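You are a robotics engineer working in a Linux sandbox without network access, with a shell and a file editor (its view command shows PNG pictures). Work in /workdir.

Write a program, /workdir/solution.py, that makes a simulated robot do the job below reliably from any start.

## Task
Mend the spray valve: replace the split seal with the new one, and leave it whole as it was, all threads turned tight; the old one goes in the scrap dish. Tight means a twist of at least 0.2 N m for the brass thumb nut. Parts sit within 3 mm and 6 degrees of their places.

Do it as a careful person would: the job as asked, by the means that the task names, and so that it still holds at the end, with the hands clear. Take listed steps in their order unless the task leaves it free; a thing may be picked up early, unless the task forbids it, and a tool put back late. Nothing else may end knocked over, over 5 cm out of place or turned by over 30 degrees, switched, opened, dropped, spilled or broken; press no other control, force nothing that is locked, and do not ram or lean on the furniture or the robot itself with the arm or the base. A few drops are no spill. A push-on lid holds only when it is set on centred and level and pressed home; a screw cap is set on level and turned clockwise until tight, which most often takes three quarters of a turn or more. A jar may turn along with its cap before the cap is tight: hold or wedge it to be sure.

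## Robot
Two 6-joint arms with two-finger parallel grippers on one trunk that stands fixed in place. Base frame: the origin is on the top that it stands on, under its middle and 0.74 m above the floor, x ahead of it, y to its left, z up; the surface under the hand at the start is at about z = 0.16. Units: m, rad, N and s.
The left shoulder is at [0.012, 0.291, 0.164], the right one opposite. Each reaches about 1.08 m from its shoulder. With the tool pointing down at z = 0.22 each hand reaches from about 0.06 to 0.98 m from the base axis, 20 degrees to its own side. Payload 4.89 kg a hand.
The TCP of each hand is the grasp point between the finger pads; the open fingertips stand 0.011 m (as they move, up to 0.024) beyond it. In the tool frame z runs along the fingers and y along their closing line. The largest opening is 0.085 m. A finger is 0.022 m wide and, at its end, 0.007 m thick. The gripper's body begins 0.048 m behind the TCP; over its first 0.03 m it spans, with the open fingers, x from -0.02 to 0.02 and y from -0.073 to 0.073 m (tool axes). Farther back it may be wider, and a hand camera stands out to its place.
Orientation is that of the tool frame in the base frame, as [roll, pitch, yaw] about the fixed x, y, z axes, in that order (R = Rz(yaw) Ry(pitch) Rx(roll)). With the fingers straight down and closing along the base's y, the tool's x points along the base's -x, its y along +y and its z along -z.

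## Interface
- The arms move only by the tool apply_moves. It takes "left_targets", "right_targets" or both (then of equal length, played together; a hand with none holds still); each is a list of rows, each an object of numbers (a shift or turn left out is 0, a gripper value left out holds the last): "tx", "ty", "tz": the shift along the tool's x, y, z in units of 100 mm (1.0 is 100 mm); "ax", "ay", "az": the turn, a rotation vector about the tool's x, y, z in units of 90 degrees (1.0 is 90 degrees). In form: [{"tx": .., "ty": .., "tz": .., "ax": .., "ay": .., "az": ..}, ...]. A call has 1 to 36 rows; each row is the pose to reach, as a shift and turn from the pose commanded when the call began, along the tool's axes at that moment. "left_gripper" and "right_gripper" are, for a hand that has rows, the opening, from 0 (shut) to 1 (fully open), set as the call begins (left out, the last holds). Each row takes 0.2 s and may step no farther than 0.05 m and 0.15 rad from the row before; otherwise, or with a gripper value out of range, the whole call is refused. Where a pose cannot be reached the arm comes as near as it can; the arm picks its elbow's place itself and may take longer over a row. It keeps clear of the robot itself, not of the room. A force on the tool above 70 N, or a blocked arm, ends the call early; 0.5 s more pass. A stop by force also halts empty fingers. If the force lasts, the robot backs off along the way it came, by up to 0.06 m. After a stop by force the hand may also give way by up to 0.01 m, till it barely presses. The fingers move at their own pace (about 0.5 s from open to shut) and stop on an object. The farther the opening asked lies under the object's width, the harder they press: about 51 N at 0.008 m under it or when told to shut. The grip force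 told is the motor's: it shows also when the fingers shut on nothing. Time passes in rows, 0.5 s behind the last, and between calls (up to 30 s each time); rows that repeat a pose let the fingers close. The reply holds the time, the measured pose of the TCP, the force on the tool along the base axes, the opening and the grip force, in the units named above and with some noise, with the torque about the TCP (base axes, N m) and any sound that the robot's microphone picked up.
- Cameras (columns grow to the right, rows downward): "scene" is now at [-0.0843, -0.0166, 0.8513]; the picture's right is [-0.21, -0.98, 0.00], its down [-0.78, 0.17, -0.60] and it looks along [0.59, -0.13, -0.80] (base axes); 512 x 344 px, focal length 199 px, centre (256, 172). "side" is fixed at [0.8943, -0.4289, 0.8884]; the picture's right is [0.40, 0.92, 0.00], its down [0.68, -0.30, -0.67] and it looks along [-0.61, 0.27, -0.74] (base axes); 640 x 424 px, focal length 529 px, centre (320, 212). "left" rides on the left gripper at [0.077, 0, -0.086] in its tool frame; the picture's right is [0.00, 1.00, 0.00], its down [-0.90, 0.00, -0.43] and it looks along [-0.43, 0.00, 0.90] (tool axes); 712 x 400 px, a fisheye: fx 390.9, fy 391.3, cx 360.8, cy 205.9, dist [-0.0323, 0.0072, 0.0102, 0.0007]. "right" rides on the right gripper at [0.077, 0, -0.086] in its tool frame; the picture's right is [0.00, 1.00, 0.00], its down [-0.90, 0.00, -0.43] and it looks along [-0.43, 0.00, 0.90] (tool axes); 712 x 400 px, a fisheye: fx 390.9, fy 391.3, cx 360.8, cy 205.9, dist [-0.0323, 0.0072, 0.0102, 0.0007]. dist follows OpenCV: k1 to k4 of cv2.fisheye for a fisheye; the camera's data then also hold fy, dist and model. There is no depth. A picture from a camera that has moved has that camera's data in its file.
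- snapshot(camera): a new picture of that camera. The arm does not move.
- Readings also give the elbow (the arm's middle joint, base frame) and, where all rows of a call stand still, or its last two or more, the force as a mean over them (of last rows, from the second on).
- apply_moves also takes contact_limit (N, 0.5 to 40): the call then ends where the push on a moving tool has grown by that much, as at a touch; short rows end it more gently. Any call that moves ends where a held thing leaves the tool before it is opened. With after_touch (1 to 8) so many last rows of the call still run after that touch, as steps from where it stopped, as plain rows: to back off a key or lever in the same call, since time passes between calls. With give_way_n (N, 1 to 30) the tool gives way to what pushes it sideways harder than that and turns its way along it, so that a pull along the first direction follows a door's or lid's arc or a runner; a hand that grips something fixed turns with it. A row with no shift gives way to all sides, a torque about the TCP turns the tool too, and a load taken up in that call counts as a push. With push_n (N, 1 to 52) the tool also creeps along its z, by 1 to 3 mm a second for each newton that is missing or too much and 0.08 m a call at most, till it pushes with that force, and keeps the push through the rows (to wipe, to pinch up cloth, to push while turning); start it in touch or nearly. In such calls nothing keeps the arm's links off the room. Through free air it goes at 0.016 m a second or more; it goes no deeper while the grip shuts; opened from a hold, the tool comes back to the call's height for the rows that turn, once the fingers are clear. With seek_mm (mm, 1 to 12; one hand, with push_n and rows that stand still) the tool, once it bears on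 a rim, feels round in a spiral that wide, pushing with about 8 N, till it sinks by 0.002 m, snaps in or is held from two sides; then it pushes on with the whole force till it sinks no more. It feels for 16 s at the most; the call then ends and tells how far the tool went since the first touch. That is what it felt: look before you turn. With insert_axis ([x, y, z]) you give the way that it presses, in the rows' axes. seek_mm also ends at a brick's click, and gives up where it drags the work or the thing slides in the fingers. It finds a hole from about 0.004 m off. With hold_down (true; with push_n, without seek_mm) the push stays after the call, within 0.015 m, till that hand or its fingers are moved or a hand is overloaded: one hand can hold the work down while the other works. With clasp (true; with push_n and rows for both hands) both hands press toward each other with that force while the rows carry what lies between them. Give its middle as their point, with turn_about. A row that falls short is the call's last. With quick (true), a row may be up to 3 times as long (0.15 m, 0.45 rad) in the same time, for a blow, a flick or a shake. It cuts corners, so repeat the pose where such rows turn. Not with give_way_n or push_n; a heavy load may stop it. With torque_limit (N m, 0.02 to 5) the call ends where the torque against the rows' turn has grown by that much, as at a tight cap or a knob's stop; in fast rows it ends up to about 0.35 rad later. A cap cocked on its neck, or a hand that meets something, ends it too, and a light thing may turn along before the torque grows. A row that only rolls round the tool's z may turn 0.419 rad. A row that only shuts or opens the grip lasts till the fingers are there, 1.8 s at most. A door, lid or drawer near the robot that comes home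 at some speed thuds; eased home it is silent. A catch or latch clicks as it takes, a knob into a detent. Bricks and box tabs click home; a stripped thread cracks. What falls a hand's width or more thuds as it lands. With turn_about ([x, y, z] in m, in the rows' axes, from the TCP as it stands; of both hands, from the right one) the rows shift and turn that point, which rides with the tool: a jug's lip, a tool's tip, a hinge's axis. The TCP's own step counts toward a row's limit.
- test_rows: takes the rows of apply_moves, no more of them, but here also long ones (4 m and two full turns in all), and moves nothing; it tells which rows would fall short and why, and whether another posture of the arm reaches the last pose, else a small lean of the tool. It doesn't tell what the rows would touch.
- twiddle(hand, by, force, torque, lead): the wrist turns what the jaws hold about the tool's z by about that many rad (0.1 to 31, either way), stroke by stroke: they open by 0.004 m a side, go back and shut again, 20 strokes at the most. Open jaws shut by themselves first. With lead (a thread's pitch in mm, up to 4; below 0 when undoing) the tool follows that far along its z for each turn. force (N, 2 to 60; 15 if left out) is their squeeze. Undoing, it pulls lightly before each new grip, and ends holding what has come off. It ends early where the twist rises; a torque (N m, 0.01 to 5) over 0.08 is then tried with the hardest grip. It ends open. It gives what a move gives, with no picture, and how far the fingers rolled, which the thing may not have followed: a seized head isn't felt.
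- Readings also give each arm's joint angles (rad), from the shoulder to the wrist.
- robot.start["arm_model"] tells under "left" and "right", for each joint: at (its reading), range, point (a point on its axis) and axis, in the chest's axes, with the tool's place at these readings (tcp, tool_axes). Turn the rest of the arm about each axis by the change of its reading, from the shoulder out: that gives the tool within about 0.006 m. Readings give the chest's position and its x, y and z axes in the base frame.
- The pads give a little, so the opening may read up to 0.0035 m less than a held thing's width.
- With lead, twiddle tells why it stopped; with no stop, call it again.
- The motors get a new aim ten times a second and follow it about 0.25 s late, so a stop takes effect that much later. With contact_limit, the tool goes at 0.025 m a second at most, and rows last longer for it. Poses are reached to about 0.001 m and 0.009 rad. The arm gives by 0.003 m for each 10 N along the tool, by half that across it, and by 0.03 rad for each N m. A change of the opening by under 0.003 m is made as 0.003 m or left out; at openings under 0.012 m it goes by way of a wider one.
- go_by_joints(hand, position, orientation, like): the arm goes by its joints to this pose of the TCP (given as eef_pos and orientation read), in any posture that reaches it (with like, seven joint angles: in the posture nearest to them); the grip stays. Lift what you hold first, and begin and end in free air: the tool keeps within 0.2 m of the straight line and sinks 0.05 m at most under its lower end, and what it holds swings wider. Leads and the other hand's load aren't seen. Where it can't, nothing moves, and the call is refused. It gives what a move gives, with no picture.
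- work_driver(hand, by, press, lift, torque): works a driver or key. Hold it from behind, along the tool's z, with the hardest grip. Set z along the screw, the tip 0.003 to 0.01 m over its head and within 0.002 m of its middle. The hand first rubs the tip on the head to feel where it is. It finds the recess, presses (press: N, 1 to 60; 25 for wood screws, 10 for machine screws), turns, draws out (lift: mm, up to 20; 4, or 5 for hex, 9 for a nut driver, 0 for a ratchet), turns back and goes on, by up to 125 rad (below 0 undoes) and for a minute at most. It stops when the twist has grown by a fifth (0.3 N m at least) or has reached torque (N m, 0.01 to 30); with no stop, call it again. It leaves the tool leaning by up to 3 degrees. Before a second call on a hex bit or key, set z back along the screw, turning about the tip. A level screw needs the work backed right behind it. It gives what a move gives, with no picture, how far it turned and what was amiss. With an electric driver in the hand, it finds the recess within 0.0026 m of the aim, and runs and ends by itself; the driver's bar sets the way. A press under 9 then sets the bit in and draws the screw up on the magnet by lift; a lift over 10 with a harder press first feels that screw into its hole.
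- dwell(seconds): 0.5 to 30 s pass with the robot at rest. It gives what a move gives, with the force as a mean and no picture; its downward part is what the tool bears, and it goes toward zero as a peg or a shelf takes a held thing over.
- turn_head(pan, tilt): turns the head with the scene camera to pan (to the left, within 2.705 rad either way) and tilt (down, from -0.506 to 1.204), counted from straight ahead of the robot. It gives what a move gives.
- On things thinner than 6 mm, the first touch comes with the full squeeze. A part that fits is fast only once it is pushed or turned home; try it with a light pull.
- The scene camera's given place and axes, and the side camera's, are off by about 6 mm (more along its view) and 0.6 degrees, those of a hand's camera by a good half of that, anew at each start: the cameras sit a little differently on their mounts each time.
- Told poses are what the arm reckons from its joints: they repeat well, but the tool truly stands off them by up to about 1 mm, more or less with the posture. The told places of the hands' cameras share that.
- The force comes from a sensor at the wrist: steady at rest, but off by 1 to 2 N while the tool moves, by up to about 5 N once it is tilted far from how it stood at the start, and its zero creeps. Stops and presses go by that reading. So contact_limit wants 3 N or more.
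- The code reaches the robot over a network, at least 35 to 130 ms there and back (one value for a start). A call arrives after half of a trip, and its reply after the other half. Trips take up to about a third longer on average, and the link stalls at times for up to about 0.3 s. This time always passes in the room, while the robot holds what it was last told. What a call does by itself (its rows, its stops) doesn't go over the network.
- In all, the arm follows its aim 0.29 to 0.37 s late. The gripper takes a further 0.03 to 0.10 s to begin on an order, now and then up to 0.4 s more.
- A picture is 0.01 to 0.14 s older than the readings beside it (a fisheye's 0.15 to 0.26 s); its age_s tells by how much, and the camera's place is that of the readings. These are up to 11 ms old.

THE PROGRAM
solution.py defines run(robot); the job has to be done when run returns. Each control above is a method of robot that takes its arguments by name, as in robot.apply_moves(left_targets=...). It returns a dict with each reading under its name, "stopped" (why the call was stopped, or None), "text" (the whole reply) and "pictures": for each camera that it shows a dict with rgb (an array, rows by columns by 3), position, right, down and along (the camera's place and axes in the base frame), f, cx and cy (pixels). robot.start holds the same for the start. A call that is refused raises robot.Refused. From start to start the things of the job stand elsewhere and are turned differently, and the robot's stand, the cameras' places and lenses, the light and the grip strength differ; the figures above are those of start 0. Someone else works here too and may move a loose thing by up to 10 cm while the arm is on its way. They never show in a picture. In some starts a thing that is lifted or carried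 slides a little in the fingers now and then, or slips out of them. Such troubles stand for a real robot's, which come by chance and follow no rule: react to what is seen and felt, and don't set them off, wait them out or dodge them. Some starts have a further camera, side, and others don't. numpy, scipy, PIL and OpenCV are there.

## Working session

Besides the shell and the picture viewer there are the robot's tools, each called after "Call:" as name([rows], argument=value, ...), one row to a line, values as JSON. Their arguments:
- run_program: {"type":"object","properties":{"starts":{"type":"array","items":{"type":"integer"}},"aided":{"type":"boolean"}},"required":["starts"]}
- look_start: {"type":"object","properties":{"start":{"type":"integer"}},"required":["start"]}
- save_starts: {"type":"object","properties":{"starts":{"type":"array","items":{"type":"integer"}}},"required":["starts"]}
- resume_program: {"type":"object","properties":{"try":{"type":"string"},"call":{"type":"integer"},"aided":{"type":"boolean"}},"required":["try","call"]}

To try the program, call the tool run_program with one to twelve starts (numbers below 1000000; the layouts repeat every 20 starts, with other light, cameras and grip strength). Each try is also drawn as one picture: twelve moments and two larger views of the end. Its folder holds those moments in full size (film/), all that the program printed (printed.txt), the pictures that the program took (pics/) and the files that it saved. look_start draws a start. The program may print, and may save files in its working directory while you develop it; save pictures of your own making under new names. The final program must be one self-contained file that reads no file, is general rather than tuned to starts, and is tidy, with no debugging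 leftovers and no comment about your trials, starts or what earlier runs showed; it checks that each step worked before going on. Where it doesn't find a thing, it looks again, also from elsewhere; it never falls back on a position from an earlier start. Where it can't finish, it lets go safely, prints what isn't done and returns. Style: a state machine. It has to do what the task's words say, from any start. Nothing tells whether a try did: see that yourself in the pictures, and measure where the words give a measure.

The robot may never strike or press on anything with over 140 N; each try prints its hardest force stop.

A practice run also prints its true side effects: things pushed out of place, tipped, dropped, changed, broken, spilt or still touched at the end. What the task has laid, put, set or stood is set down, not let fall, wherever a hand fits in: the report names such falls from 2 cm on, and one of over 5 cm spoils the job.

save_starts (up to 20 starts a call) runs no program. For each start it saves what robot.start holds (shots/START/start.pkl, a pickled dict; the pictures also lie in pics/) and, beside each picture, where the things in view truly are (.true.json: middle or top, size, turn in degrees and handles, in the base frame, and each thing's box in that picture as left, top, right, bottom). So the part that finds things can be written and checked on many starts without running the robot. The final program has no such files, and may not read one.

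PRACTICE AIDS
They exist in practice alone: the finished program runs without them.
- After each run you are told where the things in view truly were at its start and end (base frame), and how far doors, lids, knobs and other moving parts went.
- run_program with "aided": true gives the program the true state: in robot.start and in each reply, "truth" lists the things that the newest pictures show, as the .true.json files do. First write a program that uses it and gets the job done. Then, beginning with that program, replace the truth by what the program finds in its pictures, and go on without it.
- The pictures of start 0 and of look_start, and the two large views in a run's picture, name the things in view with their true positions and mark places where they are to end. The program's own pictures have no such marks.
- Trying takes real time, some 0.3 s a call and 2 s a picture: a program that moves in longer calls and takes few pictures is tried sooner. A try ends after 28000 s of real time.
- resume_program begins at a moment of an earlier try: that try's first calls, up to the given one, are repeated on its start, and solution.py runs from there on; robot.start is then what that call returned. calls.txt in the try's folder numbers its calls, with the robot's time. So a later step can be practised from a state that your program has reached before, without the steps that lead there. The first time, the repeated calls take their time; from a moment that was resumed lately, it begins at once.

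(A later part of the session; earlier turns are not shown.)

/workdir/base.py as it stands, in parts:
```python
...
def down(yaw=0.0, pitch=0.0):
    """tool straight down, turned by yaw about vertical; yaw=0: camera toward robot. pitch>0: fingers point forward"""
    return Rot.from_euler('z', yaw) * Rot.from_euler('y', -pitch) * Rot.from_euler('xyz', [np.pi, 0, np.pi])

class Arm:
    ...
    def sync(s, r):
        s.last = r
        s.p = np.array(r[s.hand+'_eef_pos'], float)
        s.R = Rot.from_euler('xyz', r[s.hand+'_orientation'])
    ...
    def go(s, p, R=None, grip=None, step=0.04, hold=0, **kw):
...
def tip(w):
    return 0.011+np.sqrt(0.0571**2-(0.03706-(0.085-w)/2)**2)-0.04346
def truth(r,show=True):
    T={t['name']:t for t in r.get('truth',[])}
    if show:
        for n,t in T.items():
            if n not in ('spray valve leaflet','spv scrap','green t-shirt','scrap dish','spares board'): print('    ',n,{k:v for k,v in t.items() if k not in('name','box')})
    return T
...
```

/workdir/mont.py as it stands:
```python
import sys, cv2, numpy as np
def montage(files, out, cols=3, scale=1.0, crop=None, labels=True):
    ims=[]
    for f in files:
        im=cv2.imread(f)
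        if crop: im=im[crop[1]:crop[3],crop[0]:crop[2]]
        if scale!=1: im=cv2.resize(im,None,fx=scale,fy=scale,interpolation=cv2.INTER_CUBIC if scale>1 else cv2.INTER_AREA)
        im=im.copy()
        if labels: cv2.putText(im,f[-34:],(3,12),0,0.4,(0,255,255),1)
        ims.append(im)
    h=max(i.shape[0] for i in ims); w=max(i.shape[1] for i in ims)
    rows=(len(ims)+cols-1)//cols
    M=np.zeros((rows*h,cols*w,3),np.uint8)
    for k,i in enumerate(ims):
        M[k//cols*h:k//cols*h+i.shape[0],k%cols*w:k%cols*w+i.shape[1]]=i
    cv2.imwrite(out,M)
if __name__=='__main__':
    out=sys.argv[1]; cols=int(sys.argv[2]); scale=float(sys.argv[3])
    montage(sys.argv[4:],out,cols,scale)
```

View /workdir/v/a.png

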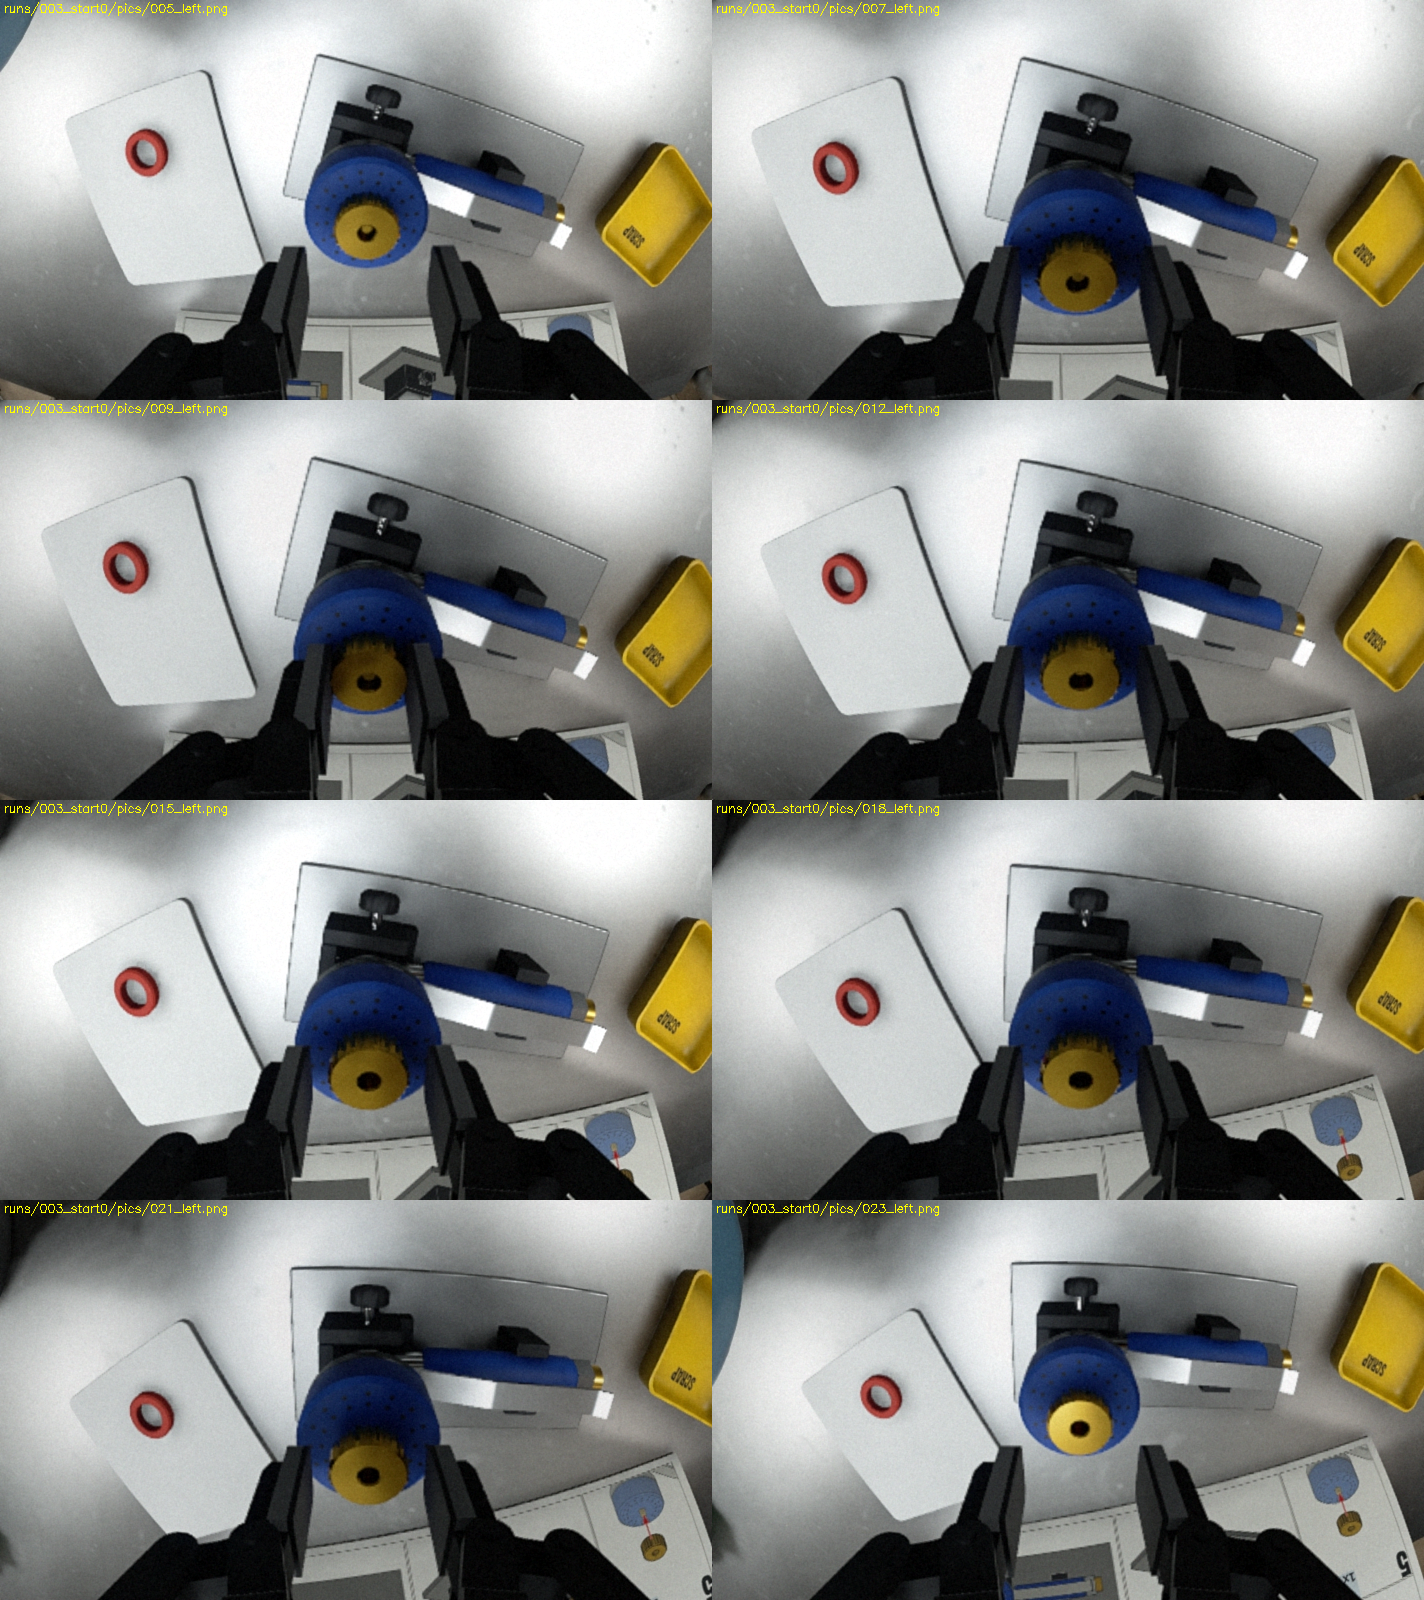

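```bash
cd /workdir; cat >> base.py <<'E'

def roll(A,ang,dz=0.0,rate=0.41,hold=0,grip=None,**kw):
    n=int(np.ceil(abs(ang)/rate))
    rows=[dict(az=ang*k/n/(np.pi/2),tz=dz*10*k/n) for k in range(1,n+1)]
    rows+= [rows[-1]]*hold
    a={A.hand+'_targets':rows}
    if grip is not None: a[A.hand+'_gripper']=grip/0.085
    r=A.robot.apply_moves(**a,**kw)
    if r['stopped']: A.sync(r)
    else:
        A.p=A.p+A.R.apply([0,0,dz]); A.R=A.R*Rot.from_rotvec([0,0,ang]); A.last=r
    return r
def grip(A,w):
    r=A.robot.apply_moves(**{A.hand+'_targets':[{}],A.hand+'_gripper':w/0.085}); A.last=r
    return r
def short(r,h='left'):
    keys=['t','left_eef_pos','left_contact_force','left_mean force','left_wrist_torque','left_grip_width','left_grip_force']
    return ' '.join(f"{k.replace('left_','')[:7]}={r[k]}" for k in keys if k in r)+f" q6={r['left_joint angles'][6]} stop={r['stopped']} "+' '.join(f'{k}={v}' for k,v in r.items() if not k.startswith(('left','right','chest','head','truth','pictures','text','stopped')) and k!='t')
E
cat > body.py <<'E'
def run(robot):
    L=Arm(robot,'left'); R=Arm(robot,'right')
    T=truth(robot.start)
    x,y,_=T['brass thumb nut']['centre']
    L.go([0.5,0.1,0.38],down())
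    L.go([x,y,0.38],down())
    L.go([x,y,0.17],down(),grip=0.036,hold=2)
    print(short(roll(L,1.0)))
    r=L.go([x,y,0.1135+tip(0.026)],hold=3); print(short(r))
    print(short(grip(L,0.022)))
    for k in range(8):
        print('slow',short(roll(L,-0.04,rate=0.02)))
    try:
        print('withz',short(roll(L,-2.0,dz=-0.0003)))
    except robot.Refused as e:
        print('refused',e); print(short(roll(L,-2.0)))
    print(short(grip(L,0.034)))
    q=L.last['left_joint angles'][6]
    print(short(roll(L,2.32)))
    truth(robot.snapshot(camera='left'))
E
cat base.py body.py > solution.py
```

```text
(no output)
```

Call:
run_program(starts=[0], aided=true)

```text
start 0: the program ran to its end; ended at 23 s after 18 calls; force stops 0; side effects: none; picture: runs/004_start0/film.png
truly, at the start (base frame, m): clamped spray valve middle [0.287, -0.062, 0.059], turned -106.0 degrees; new seal middle [0.27, -0.272, 0.013], turned 149.0 degrees; spray face middle [0.271, -0.115, 0.1], turned -106.0 degrees; brass thumb nut middle [0.271, -0.115, 0.117], turned -106.0 degrees; spv scrap top [0.326, 0.146, 0.004], turned -123.0 degrees; spray valve leaflet middle [0.519, -0.076, 0.133], turned -90.0 degrees; scrap dish middle [0.326, 0.146, 0.013], turned -123.0 degrees
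truly, at the end (base frame, m): clamped spray valve middle [0.286, -0.062, 0.059], turned -106.0 degrees; new seal middle [0.27, -0.272, 0.013], turned 149.0 degrees; spray face middle [0.271, -0.115, 0.101], turned -103.0 degrees; brass thumb nut middle [0.271, -0.115, 0.117], turned 3.0 degrees; spv scrap top [0.326, 0.146, 0.004], turned -123.0 degrees; spares board middle [0.306, -0.274, 0.004], turned -81.0 degrees; spray valve leaflet middle [0.519, -0.076, 0.133], turned -90.0 degrees; scrap dish middle [0.326, 0.146, 0.013], turned -123.0 degrees
 -0.1147, 0.138] contact=[-0.2, -0.2, 0.5] mean fo=[-0.04, -0.39, 0.07] wrist_t=[0.05, -0.05, 0.01] grip_wi=0.036 grip_fo=0.1 q6=-0.042 stop=None 
t=9.9 eef_pos=[0.2709, -0.1148, 0.1381] contact=[-0.3, -0.3, 0.5] mean fo=[-0.5, -0.3, 0.69] wrist_t=[0.05, -0.03, 0.0] grip_wi=0.0259 grip_fo=19.9 q6=-0.042 stop=None 
slow t=11.0 eef_pos=[0.2709, -0.1148, 0.1381] contact=[0.1, -0.2, 0.9] wrist_t=[0.02, 0.01, -0.07] grip_wi=0.0259 grip_fo=20.0 q6=-0.005 stop=None 
slow t=12.1 eef_pos=[0.2709, -0.1148, 0.1381] contact=[0.3, -0.2, 0.7] wrist_t=[0.06, 0.02, -0.06] grip_wi=0.0259 grip_fo=19.8 q6=0.037 stop=None 
slow t=13.2 eef_pos=[0.2709, -0.1148, 0.1381] contact=[0.4, 0.1, 0.7] wrist_t=[-0.01, 0.08, -0.07] grip_wi=0.0259 grip_fo=20.4 q6=0.079 stop=None 
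slow t=14.2 eef_pos=[0.2709, -0.1149, 0.1381] contact=[0.2, 0.4, 0.2] wrist_t=[-0.02, 0.01, -0.11] grip_wi=0.0259 grip_fo=20.1 q6=0.115 stop=None 
slow t=15.3 eef_pos=[0.2708, -0.1149, 0.1381] contact=[0.1, 0.6, 0.6] wrist_t=[-0.03, 0.02, -0.03] grip_wi=0.0259 grip_fo=20.0 q6=0.154 stop=None 
slow t=16.4 eef_pos=[0.2708, -0.1149, 0.1381] contact=[-0.3, -0.9, 0.4] wrist_t=[0.07, 0.0, -0.03] grip_wi=0.0259 grip_fo=19.0 q6=0.195 stop=None 
slow t=17.5 eef_pos=[0.2708, -0.1149, 0.1381] contact=[-0.1, 0.3, 0.2] wrist_t=[-0.03, -0.02, -0.02] grip_wi=0.0257 grip_fo=18.5 q6=0.237 stop=None 
slow t=18.6 eef_pos=[0.2708, -0.1149, 0.138] contact=[0.5, -0.1, 0.4] wrist_t=[0.03, 0.06, -0.02] grip_wi=0.0257 grip_fo=17.9 q6=0.279 stop=None 
withz t=20.3 eef_pos=[0.271, -0.1159, 0.1386] contact=[0.3, -3.9, 0.1] wrist_t=[-0.02, 0.13, -0.03] grip_wi=0.0247 grip_fo=20.0 q6=2.283 stop=None 
t=21.4 eef_pos=[0.2711, -0.1145, 0.1384] contact=[0.6, 0.4, 0.6] mean fo=[0.42, -0.4, 0.34] wrist_t=[-0.05, 0.1, 0.0] grip_wi=0.0341 grip_fo=0.0 q6=2.283 stop=None 
t=23.3 eef_pos=[0.2709, -0.1145, 0.1383] contact=[0.0, -0.3, 0.2] wrist_t=[0.03, 0.02, 0.02] grip_wi=0.0341 grip_fo=0.0 q6=-0.047 stop=None 
     clamped spray valve {'centre': [0.286, -0.062, 0.059], 'size': [0.2, 0.1, 0.118], 'yaw': -106.0, 'tilt': 0, 'foot_top_z': [0.0, 0.119]}
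     new seal {'centre': [0.27, -0.272, 0.013], 'size': [0.035, 0.033, 0.009], 'yaw': 149.0, 'tilt': 0, 'foot_top_z': [0.008, 0.017]}
     spray face {'centre': [0.271, -0.115, 0.101], 'size': [0.052, 0.052, 0.02], 'yaw': -103.0, 'tilt': 0, 'foot_top_z': [0.091, 0.111]}
     brass thumb nut {'centre': [0.271, -0.115, 0.117], 'size': [0.026, 0.025, 0.012], 'yaw': 3.0, 'tilt': 0, 'foot_top_z': [0.111, 0.123]}
```

```bash
cd /workdir; grep -v "new seal" runs/004_start0/printed.txt | cut -c1-300
```

```text
     clamped spray valve {'centre': [0.287, -0.062, 0.059], 'size': [0.2, 0.1, 0.118], 'yaw': -106.0, 'tilt': 0, 'foot_top_z': [0.0, 0.119]}
     spray face {'centre': [0.271, -0.115, 0.1], 'size': [0.052, 0.052, 0.02], 'yaw': -106.0, 'tilt': 0, 'foot_top_z': [0.09, 0.111]}
     brass thumb nut {'centre': [0.271, -0.115, 0.117], 'size': [0.026, 0.025, 0.012], 'yaw': -106.0, 'tilt': 0, 'foot_top_z': [0.111, 0.123]}
t=7.3 eef_pos=[0.2713, -0.1147, 0.1701] contact=[-0.2, -0.4, 0.5] wrist_t=[0.06, -0.03, 0.03] grip_wi=0.036 grip_fo=0.1 q6=-0.044 stop=None 
t=8.8 eef_pos=[0.2711, -0.1147, 0.138] contact=[-0.2, -0.2, 0.5] mean fo=[-0.04, -0.39, 0.07] wrist_t=[0.05, -0.05, 0.01] grip_wi=0.036 grip_fo=0.1 q6=-0.042 stop=None 
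t=9.9 eef_pos=[0.2709, -0.1148, 0.1381] contact=[-0.3, -0.3, 0.5] mean fo=[-0.5, -0.3, 0.69] wrist_t=[0.05, -0.03, 0.0] grip_wi=0.0259 grip_fo=19.9 q6=-0.042 stop=None 
slow t=11.0 eef_pos=[0.2709, -0.1148, 0.1381] contact=[0.1, -0.2, 0.9] wrist_t=[0.02, 0.01, -0.07] grip_wi=0.0259 grip_fo=20.0 q6=-0.005 stop=None 
slow t=12.1 eef_pos=[0.2709, -0.1148, 0.1381] contact=[0.3, -0.2, 0.7] wrist_t=[0.06, 0.02, -0.06] grip_wi=0.0259 grip_fo=19.8 q6=0.037 stop=None 
slow t=13.2 eef_pos=[0.2709, -0.1148, 0.1381] contact=[0.4, 0.1, 0.7] wrist_t=[-0.01, 0.08, -0.07] grip_wi=0.0259 grip_fo=20.4 q6=0.079 stop=None 
slow t=14.2 eef_pos=[0.2709, -0.1149, 0.1381] contact=[0.2, 0.4, 0.2] wrist_t=[-0.02, 0.01, -0.11] grip_wi=0.0259 grip_fo=20.1 q6=0.115 stop=None 
slow t=15.3 eef_pos=[0.2708, -0.1149, 0.1381] contact=[0.1, 0.6, 0.6] wrist_t=[-0.03, 0.02, -0.03] grip_wi=0.0259 grip_fo=20.0 q6=0.154 stop=None 
slow t=16.4 eef_pos=[0.2708, -0.1149, 0.1381] contact=[-0.3, -0.9, 0.4] wrist_t=[0.07, 0.0, -0.03] grip_wi=0.0259 grip_fo=19.0 q6=0.195 stop=None 
slow t=17.5 eef_pos=[0.2708, -0.1149, 0.1381] contact=[-0.1, 0.3, 0.2] wrist_t=[-0.03, -0.02, -0.02] grip_wi=0.0257 grip_fo=18.5 q6=0.237 stop=None 
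slow t=18.6 eef_pos=[0.2708, -0.1149, 0.138] contact=[0.5, -0.1, 0.4] wrist_t=[0.03, 0.06, -0.02] grip_wi=0.0257 grip_fo=17.9 q6=0.279 stop=None 
withz t=20.3 eef_pos=[0.271, -0.1159, 0.1386] contact=[0.3, -3.9, 0.1] wrist_t=[-0.02, 0.13, -0.03] grip_wi=0.0247 grip_fo=20.0 q6=2.283 stop=None 
t=21.4 eef_pos=[0.2711, -0.1145, 0.1384] contact=[0.6, 0.4, 0.6] mean fo=[0.42, -0.4, 0.34] wrist_t=[-0.05, 0.1, 0.0] grip_wi=0.0341 grip_fo=0.0 q6=2.283 stop=None 
t=23.3 eef_pos=[0.2709, -0.1145, 0.1383] contact=[0.0, -0.3, 0.2] wrist_t=[0.03, 0.02, 0.02] grip_wi=0.0341 grip_fo=0.0 q6=-0.047 stop=None 
     clamped spray valve {'centre': [0.286, -0.062, 0.059], 'size': [0.2, 0.1, 0.118], 'yaw': -106.0, 'tilt': 0, 'foot_top_z': [0.0, 0.119]}
     spray face {'centre': [0.271, -0.115, 0.101], 'size': [0.052, 0.052, 0.02], 'yaw': -103.0, 'tilt': 0, 'foot_top_z': [0.091, 0.111]}
     brass thumb nut {'centre': [0.271, -0.115, 0.117], 'size': [0.026, 0.025, 0.012], 'yaw': 3.0, 'tilt': 0, 'foot_top_z': [0.111, 0.123]}
```

```bash
cd /workdir; cat > body.py <<'E'
def q6(A): return A.last['left_joint angles'][6]
def snap(robot): return truth(robot.snapshot(camera='left'))
def run(robot):
    L=Arm(robot,'left'); R=Arm(robot,'right')
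    T=truth(robot.start)
    x,y,_=T['brass thumb nut']['centre']
    L.go([0.5,0.1,0.38],down())
    L.go([x,y,0.38],down())
    L.go([x,y,0.17],down(),grip=0.036,hold=2)
    roll(L,q6(L)+2.7)
    r=L.go([x,y,0.1135+tip(0.026)],hold=1); print(short(r))
    for k in range(8):
        print('grip',short(grip(L,0.021)))
        print('turn',short(roll(L,-5.4,dz=-0.00086 if k<7 else 0)))
        if k==7: break
        print('open',short(grip(L,0.034)))
        print('back',short(roll(L,5.4)))
    snap(robot)
    print('pull',short(L.go(L.p+[0,0,0.001],hold=2)))
    print('pull',short(L.go(L.p+[0,0,0.001],hold=2)))
    print('pull',short(L.go(L.p+[0,0,0.03],hold=2)))
    roll(L,2.7-0.96)
    L.go(L.p,down()); snap(robot)
    p=[0.33,-0.23]
    L.go([*p,0.17]); snap(robot); L.go([*p,0.045])
    print('set',short(L.go([*p,0.025],contact_limit=4)))
    snap(robot)
    grip(L,0.045); L.go([*p,0.09]); snap(robot)
    L.go([*p,0.17],grip=0.07); L.go([x,y,0.17]); snap(robot)
    L.go([x,y,0.097+tip(0.052)],hold=1)
    print('grip',short(grip(L,0.048))); snap(robot)
    print('lift',short(L.go([x,y,0.17],step=0.01))); snap(robot)
    p=[0.34,-0.31]
    L.go([*p,0.17]); L.go([*p,0.05])
    print('set',short(L.go([*p,0.02],contact_limit=4)))
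    snap(robot)
    grip(L,0.07); L.go([*p,0.09]); snap(robot)
    L.go([*p,0.17],grip=0.06); L.go([x,y,0.17]); snap(robot)
    robot.snapshot(camera='side')
E
cat base.py body.py > solution.py
```

```text
(no output)
```

Call:
run_program(starts=[0], aided=true)

```text
start 0: the program ran to its end; ended at 111 s after 69 calls; force stops 0; side effects: none; picture: runs/005_start0/film.png
truly, at the start (base frame, m): clamped spray valve middle [0.287, -0.062, 0.059], turned -106.0 degrees; new seal middle [0.27, -0.272, 0.013], turned 149.0 degrees; spray face middle [0.271, -0.115, 0.1], turned -106.0 degrees; brass thumb nut middle [0.271, -0.115, 0.117], turned -106.0 degrees; spv scrap top [0.326, 0.146, 0.004], turned -123.0 degrees; spray valve leaflet middle [0.519, -0.076, 0.133], turned -90.0 degrees; scrap dish middle [0.326, 0.146, 0.013], turned -123.0 degrees
truly, at the end (base frame, m): clamped spray valve middle [0.286, -0.062, 0.059], turned -106.0 degrees; new seal middle [0.27, -0.272, 0.013], turned 149.0 degrees; diffuser middle [0.271, -0.115, 0.104], turned -106.0 degrees; spray face middle [0.34, -0.31, 0.018], turned -106.0 degrees; brass thumb nut middle [0.33, -0.23, 0.014], turned 95.0 degrees; split seal middle [0.271, -0.115, 0.095], turned -106.0 degrees; spv scrap top [0.326, 0.146, 0.004], turned -123.0 degrees; spares board middle [0.306, -0.274, 0.004], turned -81.0 degrees; spray valve leaflet middle [0.519, -0.076, 0.133], turned -90.0 degrees; scrap dish middle [0.326, 0.146, 0.013], turned -123.0 degrees
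 1.546, 1.567, -0.501]
right_elbow: [0.089, -0.4277, 0.588]
left joints allow a turn about the tool's z of: [4.014, -1.92]
chest position: [-0.0002, 0.0, 0.1641]
chest axes: [[1.0, 0.0, 0.0], [0.0, 1.0, 0.0], [0.0, 0.0, 1.0]]
head pan, tilt: [-0.216, 0.927]
stopped in row 1 (left hand): the force on the tool changed by as much as was asked; the commanded pose now lies on the row's line, as far along as the tool got
set t=104.8 eef_pos=[0.3405, -0.3101, 0.0363] contact=[0.8, -0.2, 1.1] wrist_t=[0.04, 0.09, 0.03] grip_wi=0.0504 grip_fo=19.0 q6=1.03 stop=stopped in row 1 (left hand): the force on the tool changed by as much as was asked; the commanded pose now lies on the row's line, as far along as the tool got 
     clamped spray valve {'centre': [0.286, -0.062, 0.059], 'size': [0.2, 0.1, 0.118], 'yaw': -106.0, 'tilt': 0, 'foot_top_z': [0.0, 0.119]}
     new seal {'centre': [0.27, -0.272, 0.013], 'size': [0.035, 0.033, 0.009], 'yaw': 149.0, 'tilt': 0, 'foot_top_z': [0.008, 0.017]}
     spray face {'centre': [0.34, -0.31, 0.018], 'size': [0.052, 0.052, 0.02], 'yaw': -106.0, 'tilt': 0, 'foot_top_z': [0.008, 0.029]}
     brass thumb nut {'centre': [0.33, -0.23, 0.014], 'size': [0.026, 0.025, 0.012], 'yaw': 95.0, 'tilt': 0, 'foot_top_z': [0.008, 0.02]}
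     clamped spray valve {'centre': [0.286, -0.062, 0.059], 'size': [0.2, 0.1, 0.118], 'yaw': -106.0, 'tilt': 0, 'foot_top_z': [0.0, 0.119]}
     new seal {'centre': [0.27, -0.272, 0.013], 'size': [0.035, 0.033, 0.009], 'yaw': 149.0, 'tilt': 0, 'foot_top_z': [0.008, 0.017]}
     spray face {'centre': [0.34, -0.31, 0.018], 'size': [0.052, 0.052, 0.02], 'yaw': -106.0, 'tilt': 0, 'foot_top_z': [0.008, 0.029]}
     brass thumb nut {'centre': [0.33, -0.23, 0.014], 'size': [0.026, 0.025, 0.012], 'yaw': 95.0, 'tilt': 0, 'foot_top_z': [0.008, 0.02]}
     clamped spray valve {'centre': [0.286, -0.062, 0.059], 'size': [0.2, 0.1, 0.118], 'yaw': -106.0, 'tilt': 0, 'foot_top_z': [0.0, 0.119]}
     new seal {'centre': [0.27, -0.272, 0.013], 'size': [0.035, 0.033, 0.009], 'yaw': 149.0, 'tilt': 0, 'foot_top_z': [0.008, 0.017]}
     diffuser {'centre': [0.271, -0.115, 0.104], 'size': [0.039, 0.037, 0.009], 'yaw': -106.0, 'tilt': 0, 'foot_top_z': [0.099, 0.108]}
     spray face {'centre': [0.34, -0.31, 0.018], 'size': [0.052, 0.052, 0.02], 'yaw': -106.0, 'tilt': 0, 'foot_top_z': [0.008, 0.029]}
     brass thumb nut {'centre': [0.33, -0.23, 0.014], 'size': [0.026, 0.025, 0.012], 'yaw': 95.0, 'tilt': 0, 'foot_top_z': [0.008, 0.02]}
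```

```bash
cd /workdir; grep -v "new seal" runs/005_start0/printed.txt | cut -c1-220;  python3 mont.py v/a.png 2 1 $(ls runs/005_start0/pics/*left.png | tail -10)
```

```text
     clamped spray valve {'centre': [0.287, -0.062, 0.059], 'size': [0.2, 0.1, 0.118], 'yaw': -106.0, 'tilt': 0, 'foot_top_z': [0.0, 0.119]}
     spray face {'centre': [0.271, -0.115, 0.1], 'size': [0.052, 0.052, 0.02], 'yaw': -106.0, 'tilt': 0, 'foot_top_z': [0.09, 0.111]}
     brass thumb nut {'centre': [0.271, -0.115, 0.117], 'size': [0.026, 0.025, 0.012], 'yaw': -106.0, 'tilt': 0, 'foot_top_z': [0.111, 0.123]}
t=9.4 eef_pos=[0.2709, -0.1151, 0.1382] contact=[0.0, 0.0, 0.2] wrist_t=[0.0, 0.01, 0.03] grip_wi=0.036 grip_fo=0.1 q6=-2.698 stop=None 
grip t=10.5 eef_pos=[0.2708, -0.1152, 0.1384] contact=[-0.1, 0.0, 0.2] mean fo=[-0.33, -0.12, 0.58] wrist_t=[-0.01, 0.0, 0.01] grip_wi=0.0252 grip_fo=19.7 q6=-2.7 stop=None 
turn t=14.1 eef_pos=[0.2712, -0.1153, 0.1394] contact=[0.0, -0.1, 0.4] wrist_t=[0.01, -0.03, -0.02] grip_wi=0.0247 grip_fo=18.6 q6=2.702 stop=None 
open t=15.1 eef_pos=[0.2712, -0.1153, 0.1394] contact=[-0.1, 0.0, 0.3] mean fo=[-0.1, 0.07, 0.26] wrist_t=[0.03, -0.02, 0.01] grip_wi=0.0343 grip_fo=0.2 q6=2.702 stop=None 
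back t=18.6 eef_pos=[0.2713, -0.1148, 0.139] contact=[0.4, -0.2, 0.1] wrist_t=[0.05, 0.07, 0.02] grip_wi=0.0343 grip_fo=0.0 q6=-2.7 stop=None 
grip t=19.7 eef_pos=[0.2709, -0.115, 0.1391] contact=[-0.2, -0.5, 0.5] mean fo=[-0.56, -0.92, 0.54] wrist_t=[0.06, 0.03, 0.0] grip_wi=0.0259 grip_fo=24.6 q6=-2.702 stop=None 
turn t=23.3 eef_pos=[0.2711, -0.115, 0.1399] contact=[0.0, 0.0, -0.1] wrist_t=[0.05, 0.02, 0.01] grip_wi=0.0259 grip_fo=25.0 q6=2.7 stop=None 
open t=24.4 eef_pos=[0.2711, -0.115, 0.1398] contact=[0.3, 0.1, -0.2] mean fo=[0.08, -0.1, -0.17] wrist_t=[-0.02, 0.06, 0.01] grip_wi=0.0341 grip_fo=0.0 q6=2.7 stop=None 
back t=27.9 eef_pos=[0.2711, -0.115, 0.1396] contact=[0.1, -0.2, 0.2] wrist_t=[0.03, 0.01, -0.01] grip_wi=0.0341 grip_fo=0.1 q6=-2.702 stop=None 
grip t=29.0 eef_pos=[0.2709, -0.1152, 0.1398] contact=[0.0, -0.4, 0.1] mean fo=[-0.41, -0.51, 0.43] wrist_t=[0.04, 0.04, 0.0] grip_wi=0.0247 grip_fo=19.6 q6=-2.7 stop=None 
turn t=32.5 eef_pos=[0.2713, -0.115, 0.1404] contact=[0.5, -0.3, 0.0] wrist_t=[0.04, 0.07, -0.02] grip_wi=0.0247 grip_fo=19.1 q6=2.7 stop=None 
open t=33.6 eef_pos=[0.2713, -0.115, 0.1404] contact=[0.5, 0.0, 0.0] mean fo=[0.35, -0.15, 0.08] wrist_t=[0.02, 0.07, 0.01] grip_wi=0.0341 grip_fo=0.1 q6=2.702 stop=None 
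back t=37.1 eef_pos=[0.2712, -0.1151, 0.1405] contact=[-0.2, -0.3, 0.0] wrist_t=[0.05, -0.04, 0.02] grip_wi=0.0341 grip_fo=0.1 q6=-2.704 stop=None 
grip t=38.2 eef_pos=[0.2711, -0.1151, 0.1406] contact=[-0.5, -0.2, 0.2] mean fo=[-0.49, -0.2, 0.45] wrist_t=[0.03, -0.07, -0.02] grip_wi=0.0259 grip_fo=25.1 q6=-2.695 stop=None 
turn t=41.7 eef_pos=[0.2709, -0.115, 0.1412] contact=[-0.1, 0.1, 0.1] wrist_t=[0.0, 0.01, -0.02] grip_wi=0.0259 grip_fo=24.7 q6=2.698 stop=None 
open t=42.8 eef_pos=[0.2709, -0.115, 0.1412] contact=[0.0, -0.1, -0.1] mean fo=[0.02, -0.1, -0.03] wrist_t=[0.02, 0.0, 0.01] grip_wi=0.0341 grip_fo=0.1 q6=2.698 stop=None 
back t=46.3 eef_pos=[0.2709, -0.1146, 0.141] contact=[-0.2, 0.0, 0.0] wrist_t=[0.03, -0.04, 0.02] grip_wi=0.0341 grip_fo=0.1 q6=-2.704 stop=None 
grip t=47.4 eef_pos=[0.2708, -0.115, 0.1412] contact=[0.1, -0.8, 0.2] mean fo=[-0.39, -1.17, 0.29] wrist_t=[0.07, 0.05, 0.02] grip_wi=0.0257 grip_fo=19.8 q6=-2.704 stop=None 
turn t=50.9 eef_pos=[0.271, -0.1148, 0.1422] contact=[-0.2, 0.1, 0.0] wrist_t=[0.04, 0.04, -0.03] grip_wi=0.0247 grip_fo=17.0 q6=2.7 stop=None 
open t=52.0 eef_pos=[0.271, -0.1148, 0.1421] contact=[0.2, 0.2, 0.0] mean fo=[0.05, 0.24, 0.05] wrist_t=[0.02, 0.04, -0.01] grip_wi=0.0343 grip_fo=0.0 q6=2.7 stop=None 
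back t=55.5 eef_pos=[0.271, -0.115, 0.1419] contact=[0.3, 0.2, -0.2] wrist_t=[-0.01, 0.04, 0.0] grip_wi=0.0343 grip_fo=0.1 q6=-2.704 stop=None 
grip t=56.5 eef_pos=[0.2708, -0.1151, 0.1425] contact=[-0.1, 0.4, -0.2] mean fo=[-0.1, 0.2, -0.21] wrist_t=[-0.04, 0.02, -0.01] grip_wi=0.0259 grip_fo=24.9 q6=-2.702 stop=None 
turn t=60.0 eef_pos=[0.2708, -0.115, 0.1431] contact=[-0.1, -0.1, 0.3] wrist_t=[0.02, 0.03, -0.03] grip_wi=0.0259 grip_fo=24.8 q6=2.702 stop=None 
open t=61.7 eef_pos=[0.2708, -0.115, 0.1431] contact=[0.3, 0.0, 0.3] mean fo=[0.21, 0.13, 0.27] wrist_t=[0.02, 0.06, 0.0] grip_wi=0.0341 grip_fo=0.1 q6=2.702 stop=None 
back t=65.2 eef_pos=[0.2708, -0.1151, 0.1428] contact=[-0.1, 0.0, 0.0] wrist_t=[0.0, -0.02, 0.0] grip_wi=0.0341 grip_fo=0.0 q6=-2.702 stop=None 
grip t=66.3 eef_pos=[0.2708, -0.1151, 0.1428] contact=[-0.2, 0.4, -0.1] mean fo=[-0.14, 0.4, 0.06] wrist_t=[-0.03, -0.03, -0.01] grip_wi=0.0257 grip_fo=20.3 q6=-2.702 stop=None 
turn t=69.8 eef_pos=[0.2707, -0.1152, 0.1439] contact=[-0.2, 0.1, 0.1] wrist_t=[0.01, 0.01, -0.02] grip_wi=0.0247 grip_fo=17.7 q6=2.705 stop=None 
open t=70.9 eef_pos=[0.2707, -0.1152, 0.1438] contact=[0.0, 0.3, -0.1] mean fo=[-0.05, 0.24, -0.05] wrist_t=[-0.03, 0.02, 0.0] grip_wi=0.0343 grip_fo=0.1 q6=2.705 stop=None 
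back t=74.4 eef_pos=[0.2707, -0.1153, 0.1437] contact=[0.3, 0.0, -0.3] wrist_t=[0.02, 0.06, 0.0] grip_wi=0.0343 grip_fo=0.0 q6=-2.702 stop=None 
grip t=75.5 eef_pos=[0.2705, -0.1152, 0.1442] contact=[0.0, 0.2, -0.4] mean fo=[-0.12, 0.16, -0.31] wrist_t=[0.12, 0.02, 0.0] grip_wi=0.0259 grip_fo=24.5 q6=-2.704 stop=None 
turn t=79.0 eef_pos=[0.2708, -0.1153, 0.1442] contact=[0.2, 0.5, -0.2] wrist_t=[-0.03, 0.03, 0.0] grip_wi=0.0259 grip_fo=24.4 q6=2.702 stop=None 
     clamped spray valve {'centre': [0.286, -0.062, 0.059], 'size': [0.2, 0.1, 0.118], 'yaw': -106.0, 'tilt': 0, 'foot_top_z': [0.0, 0.119]}
     spray face {'centre': [0.271, -0.115, 0.101], 'size': [0.052, 0.052, 0.02], 'yaw': -106.0, 'tilt': 0, 'foot_top_z': [0.091, 0.111]}
     brass thumb nut {'centre': [0.271, -0.115, 0.123], 'size': [0.026, 0.025, 0.012], 'yaw': -166.0, 'tilt': 0, 'foot_top_z': [0.117, 0.129]}
pull t=80.3 eef_pos=[0.2711, -0.1151, 0.1451] contact=[-0.1, 0.5, -0.6] mean fo=[-0.01, 0.36, -0.59] wrist_t=[-0.05, 0.01, 0.01] grip_wi=0.0259 grip_fo=25.2 q6=2.698 stop=None 
pull t=81.6 eef_pos=[0.271, -0.1153, 0.1459] contact=[0.0, 0.4, -0.1] mean fo=[0.05, 0.24, -0.37] wrist_t=[-0.04, -0.01, 0.0] grip_wi=0.0259 grip_fo=24.4 q6=2.698 stop=None 
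pull t=82.9 eef_pos=[0.2705, -0.1146, 0.1764] contact=[0.4, 0.1, -0.9] mean fo=[0.12, 0.4, -0.35] wrist_t=[0.02, 0.06, 0.0] grip_wi=0.0259 grip_fo=24.8 q6=2.698 stop=None 
     clamped spray valve {'centre': [0.286, -0.062, 0.059], 'size': [0.2, 0.1, 0.118], 'yaw': -106.0, 'tilt': 0, 'foot_top_z': [0.0, 0.119]}
     spray face {'centre': [0.271, -0.115, 0.101], 'size': [0.052, 0.052, 0.02], 'yaw': -106.0, 'tilt': 0, 'foot_top_z': [0.091, 0.111]}
     brass thumb nut {'centre': [0.27, -0.115, 0.154], 'size': [0.026, 0.025, 0.012], 'yaw': 94.0, 'tilt': 0, 'foot_top_z': [0.148, 0.16]}
     clamped spray valve {'centre': [0.286, -0.062, 0.059], 'size': [0.2, 0.1, 0.118], 'yaw': -106.0, 'tilt': 0, 'foot_top_z': [0.0, 0.119]}
     spray face {'centre': [0.271, -0.115, 0.101], 'size': [0.052, 0.052, 0.02], 'yaw': -106.0, 'tilt': 0, 'foot_top_z': [0.091, 0.111]}
     brass thumb nut {'centre': [0.33, -0.229, 0.149], 'size': [0.026, 0.025, 0.012], 'yaw': 94.0, 'tilt': 0, 'foot_top_z': [0.143, 0.155]}
STOPPED t: 90.1
left_eef_pos: [0.33, -0.2299, 0.035]
left_orientation: [-3.138, 0.002, 3.14]
left_contact_force: [0.3, -0.1, 0.2]
left_wrist_torque: [0.04, 0.08, 0.03]
left_grip_width: 0.0259
left_grip_force: 24.4
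left_joint angles: [0.986, 0.674, 0.0, 1.491, 2.168, 1.571, 0.983]
left_elbow: [0.201, 0.195, 0.4959]
right_eef_pos: [0.5824, -0.5519, 0.3559]
right_orientation: [3.14, 0.001, 3.141]
right_contact_force: [0.1, 0.1, -0.2]
right_wrist_torque: [-0.02, 0.01, 0.0]
right_grip_width: 0.0852
right_grip_force: 0.2
right_joint angles: [-0.501, 0.07, 0.0, 1.475, 1.546, 1.567, -0.501]
right_elbow: [0.089, -0.4277, 0.588]
left joints allow a turn about the tool's z of: [4.014, -1.92]
chest position: [-0.0002, 0.0, 0.1641]
chest axes: [[1.0, 0.0, 0.0], [0.0, 1.0, 0.0], [0.0, 0.0, 1.0]]
head pan, tilt: [-0.216, 0.927]
stopped in row 1 (left hand): the force on the tool changed by as much as was asked; the commanded pose now lies on the row's line, as far along as the tool got
set t=90.1 eef_pos=[0.33, -0.2299, 0.035] contact=[0.3, -0.1, 0.2] wrist_t=[0.04, 0.08, 0.03] grip_wi=0.0259 grip_fo=24.4 q6=0.983 stop=stopped in row 1 (left hand): the force on the tool changed by as much as was asked;
     clamped spray valve {'centre': [0.286, -0.062, 0.059], 'size': [0.2, 0.1, 0.118], 'yaw': -106.0, 'tilt': 0, 'foot_top_z': [0.0, 0.119]}
     spray face {'centre': [0.271, -0.115, 0.101], 'size': [0.052, 0.052, 0.02], 'yaw': -106.0, 'tilt': 0, 'foot_top_z': [0.091, 0.111]}
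     brass thumb nut {'centre': [0.33, -0.23, 0.014], 'size': [0.026, 0.025, 0.012], 'yaw': 95.0, 'tilt': 0, 'foot_top_z': [0.008, 0.02]}
     clamped spray valve {'centre': [0.286, -0.062, 0.059], 'size': [0.2, 0.1, 0.118], 'yaw': -106.0, 'tilt': 0, 'foot_top_z': [0.0, 0.119]}
     spray face {'centre': [0.271, -0.115, 0.101], 'size': [0.052, 0.052, 0.02], 'yaw': -106.0, 'tilt': 0, 'foot_top_z': [0.091, 0.111]}
     brass thumb nut {'centre': [0.33, -0.23, 0.014], 'size': [0.026, 0.025, 0.012], 'yaw': 95.0, 'tilt': 0, 'foot_top_z': [0.008, 0.02]}
     clamped spray valve {'centre': [0.286, -0.062, 0.059], 'size': [0.2, 0.1, 0.118], 'yaw': -106.0, 'tilt': 0, 'foot_top_z': [0.0, 0.119]}
     spray face {'centre': [0.271, -0.115, 0.101], 'size': [0.052, 0.052, 0.02], 'yaw': -106.0, 'tilt': 0, 'foot_top_z': [0.091, 0.111]}
     brass thumb nut {'centre': [0.33, -0.23, 0.014], 'size': [0.026, 0.025, 0.012], 'yaw': 95.0, 'tilt': 0, 'foot_top_z': [0.008, 0.02]}
grip t=98.0 eef_pos=[0.271, -0.1157, 0.1188] contact=[0.0, 0.0, 0.5] mean fo=[0.2, 0.1, 0.53] wrist_t=[0.01, 0.01, 0.02] grip_wi=0.0504 grip_fo=18.8 q6=0.958 stop=None 
     clamped spray valve {'centre': [0.286, -0.062, 0.059], 'size': [0.2, 0.1, 0.118], 'yaw': -106.0, 'tilt': 0, 'foot_top_z': [0.0, 0.119]}
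     spray face {'centre': [0.271, -0.115, 0.101], 'size': [0.052, 0.052, 0.02], 'yaw': -106.0, 'tilt': 0, 'foot_top_z': [0.09, 0.111]}
     brass thumb nut {'centre': [0.33, -0.23, 0.014], 'size': [0.026, 0.025, 0.012], 'yaw': 95.0, 'tilt': 0, 'foot_top_z': [0.008, 0.02]}
lift t=99.9 eef_pos=[0.2709, -0.1152, 0.1707] contact=[0.5, -0.1, -0.2] wrist_t=[0.04, 0.06, -0.02] grip_wi=0.0504 grip_fo=19.0 q6=0.958 stop=None 
     clamped spray valve {'centre': [0.286, -0.062, 0.059], 'size': [0.2, 0.1, 0.118], 'yaw': -106.0, 'tilt': 0, 'foot_top_z': [0.0, 0.119]}
     diffuser {'centre': [0.271, -0.115, 0.104], 'size': [0.039, 0.037, 0.009], 'yaw': -106.0, 'tilt': 0, 'foot_top_z': [0.099, 0.108]}
     spray face {'centre': [0.271, -0.115, 0.153], 'size': [0.052, 0.052, 0.02], 'yaw': -106.0, 'tilt': 0, 'foot_top_z': [0.142, 0.163]}
     brass thumb nut {'centre': [0.33, -0.23, 0.014], 'size': [0.026, 0.025, 0.012], 'yaw': 95.0, 'tilt': 0, 'foot_top_z': [0.008, 0.02]}
STOPPED t: 104.8
left_eef_pos: [0.3405, -0.3101, 0.0363]
left_orientation: [-3.138, 0.002, 3.14]
left_contact_force: [0.8, -0.2, 1.1]
left_wrist_torque: [0.04, 0.09, 0.03]
left_grip_width: 0.0504
left_grip_force: 19.0
left_joint angles: [1.031, 0.84, 0.0, 1.18, 2.023, 1.571, 1.03]
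left_elbow: [0.2159, 0.145, 0.4479]
right_eef_pos: [0.5824, -0.5519, 0.3558]
right_orientation: [3.14, 0.001, 3.141]
right_contact_force: [-0.2, 0.2, -0.1]
right_wrist_torque: [-0.02, -0.03, 0.01]
right_grip_width: 0.0852
right_grip_force: 0.0
right_joint angles: [-0.501, 0.07, 0.0, 1.477, 1.546, 1.567, -0.501]
right_elbow: [0.089, -0.4277, 0.588]
left joints allow a turn about the tool's z of: [4.014, -1.92]
chest position: [-0.0002, 0.0, 0.1641]
chest axes: [[1.0, 0.0, 0.0], [0.0, 1.0, 0.0], [0.0, 0.0, 1.0]]
head pan, tilt: [-0.216, 0.927]
stopped in row 1 (left hand): the force on the tool changed by as much as was asked; the commanded pose now lies on the row's line, as far along as the tool got
set t=104.8 eef_pos=[0.3405, -0.3101, 0.0363] contact=[0.8, -0.2, 1.1] wrist_t=[0.04, 0.09, 0.03] grip_wi=0.0504 grip_fo=19.0 q6=1.03 stop=stopped in row 1 (left hand): the force on the tool changed by as much as was ask
     clamped spray valve {'centre': [0.286, -0.062, 0.059], 'size': [0.2, 0.1, 0.118], 'yaw': -106.0, 'tilt': 0, 'foot_top_z': [0.0, 0.119]}
     spray face {'centre': [0.34, -0.31, 0.018], 'size': [0.052, 0.052, 0.02], 'yaw': -106.0, 'tilt': 0, 'foot_top_z': [0.008, 0.029]}
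     brass thumb nut {'centre': [0.33, -0.23, 0.014], 'size': [0.026, 0.025, 0.012], 'yaw': 95.0, 'tilt': 0, 'foot_top_z': [0.008, 0.02]}
     clamped spray valve {'centre': [0.286, -0.062, 0.059], 'size': [0.2, 0.1, 0.118], 'yaw': -106.0, 'tilt': 0, 'foot_top_z': [0.0, 0.119]}
     spray face {'centre': [0.34, -0.31, 0.018], 'size': [0.052, 0.052, 0.02], 'yaw': -106.0, 'tilt': 0, 'foot_top_z': [0.008, 0.029]}
     brass thumb nut {'centre': [0.33, -0.23, 0.014], 'size': [0.026, 0.025, 0.012], 'yaw': 95.0, 'tilt': 0, 'foot_top_z': [0.008, 0.02]}
     clamped spray valve {'centre': [0.286, -0.062, 0.059], 'size': [0.2, 0.1, 0.118], 'yaw': -106.0, 'tilt': 0, 'foot_top_z': [0.0, 0.119]}
     diffuser {'centre': [0.271, -0.115, 0.104], 'size': [0.039, 0.037, 0.009], 'yaw': -106.0, 'tilt': 0, 'foot_top_z': [0.099, 0.108]}
     spray face {'centre': [0.34, -0.31, 0.018], 'size': [0.052, 0.052, 0.02], 'yaw': -106.0, 'tilt': 0, 'foot_top_z': [0.008, 0.029]}
     brass thumb nut {'centre': [0.33, -0.23, 0.014], 'size': [0.026, 0.025, 0.012], 'yaw': 95.0, 'tilt': 0, 'foot_top_z': [0.008, 0.02]}
```

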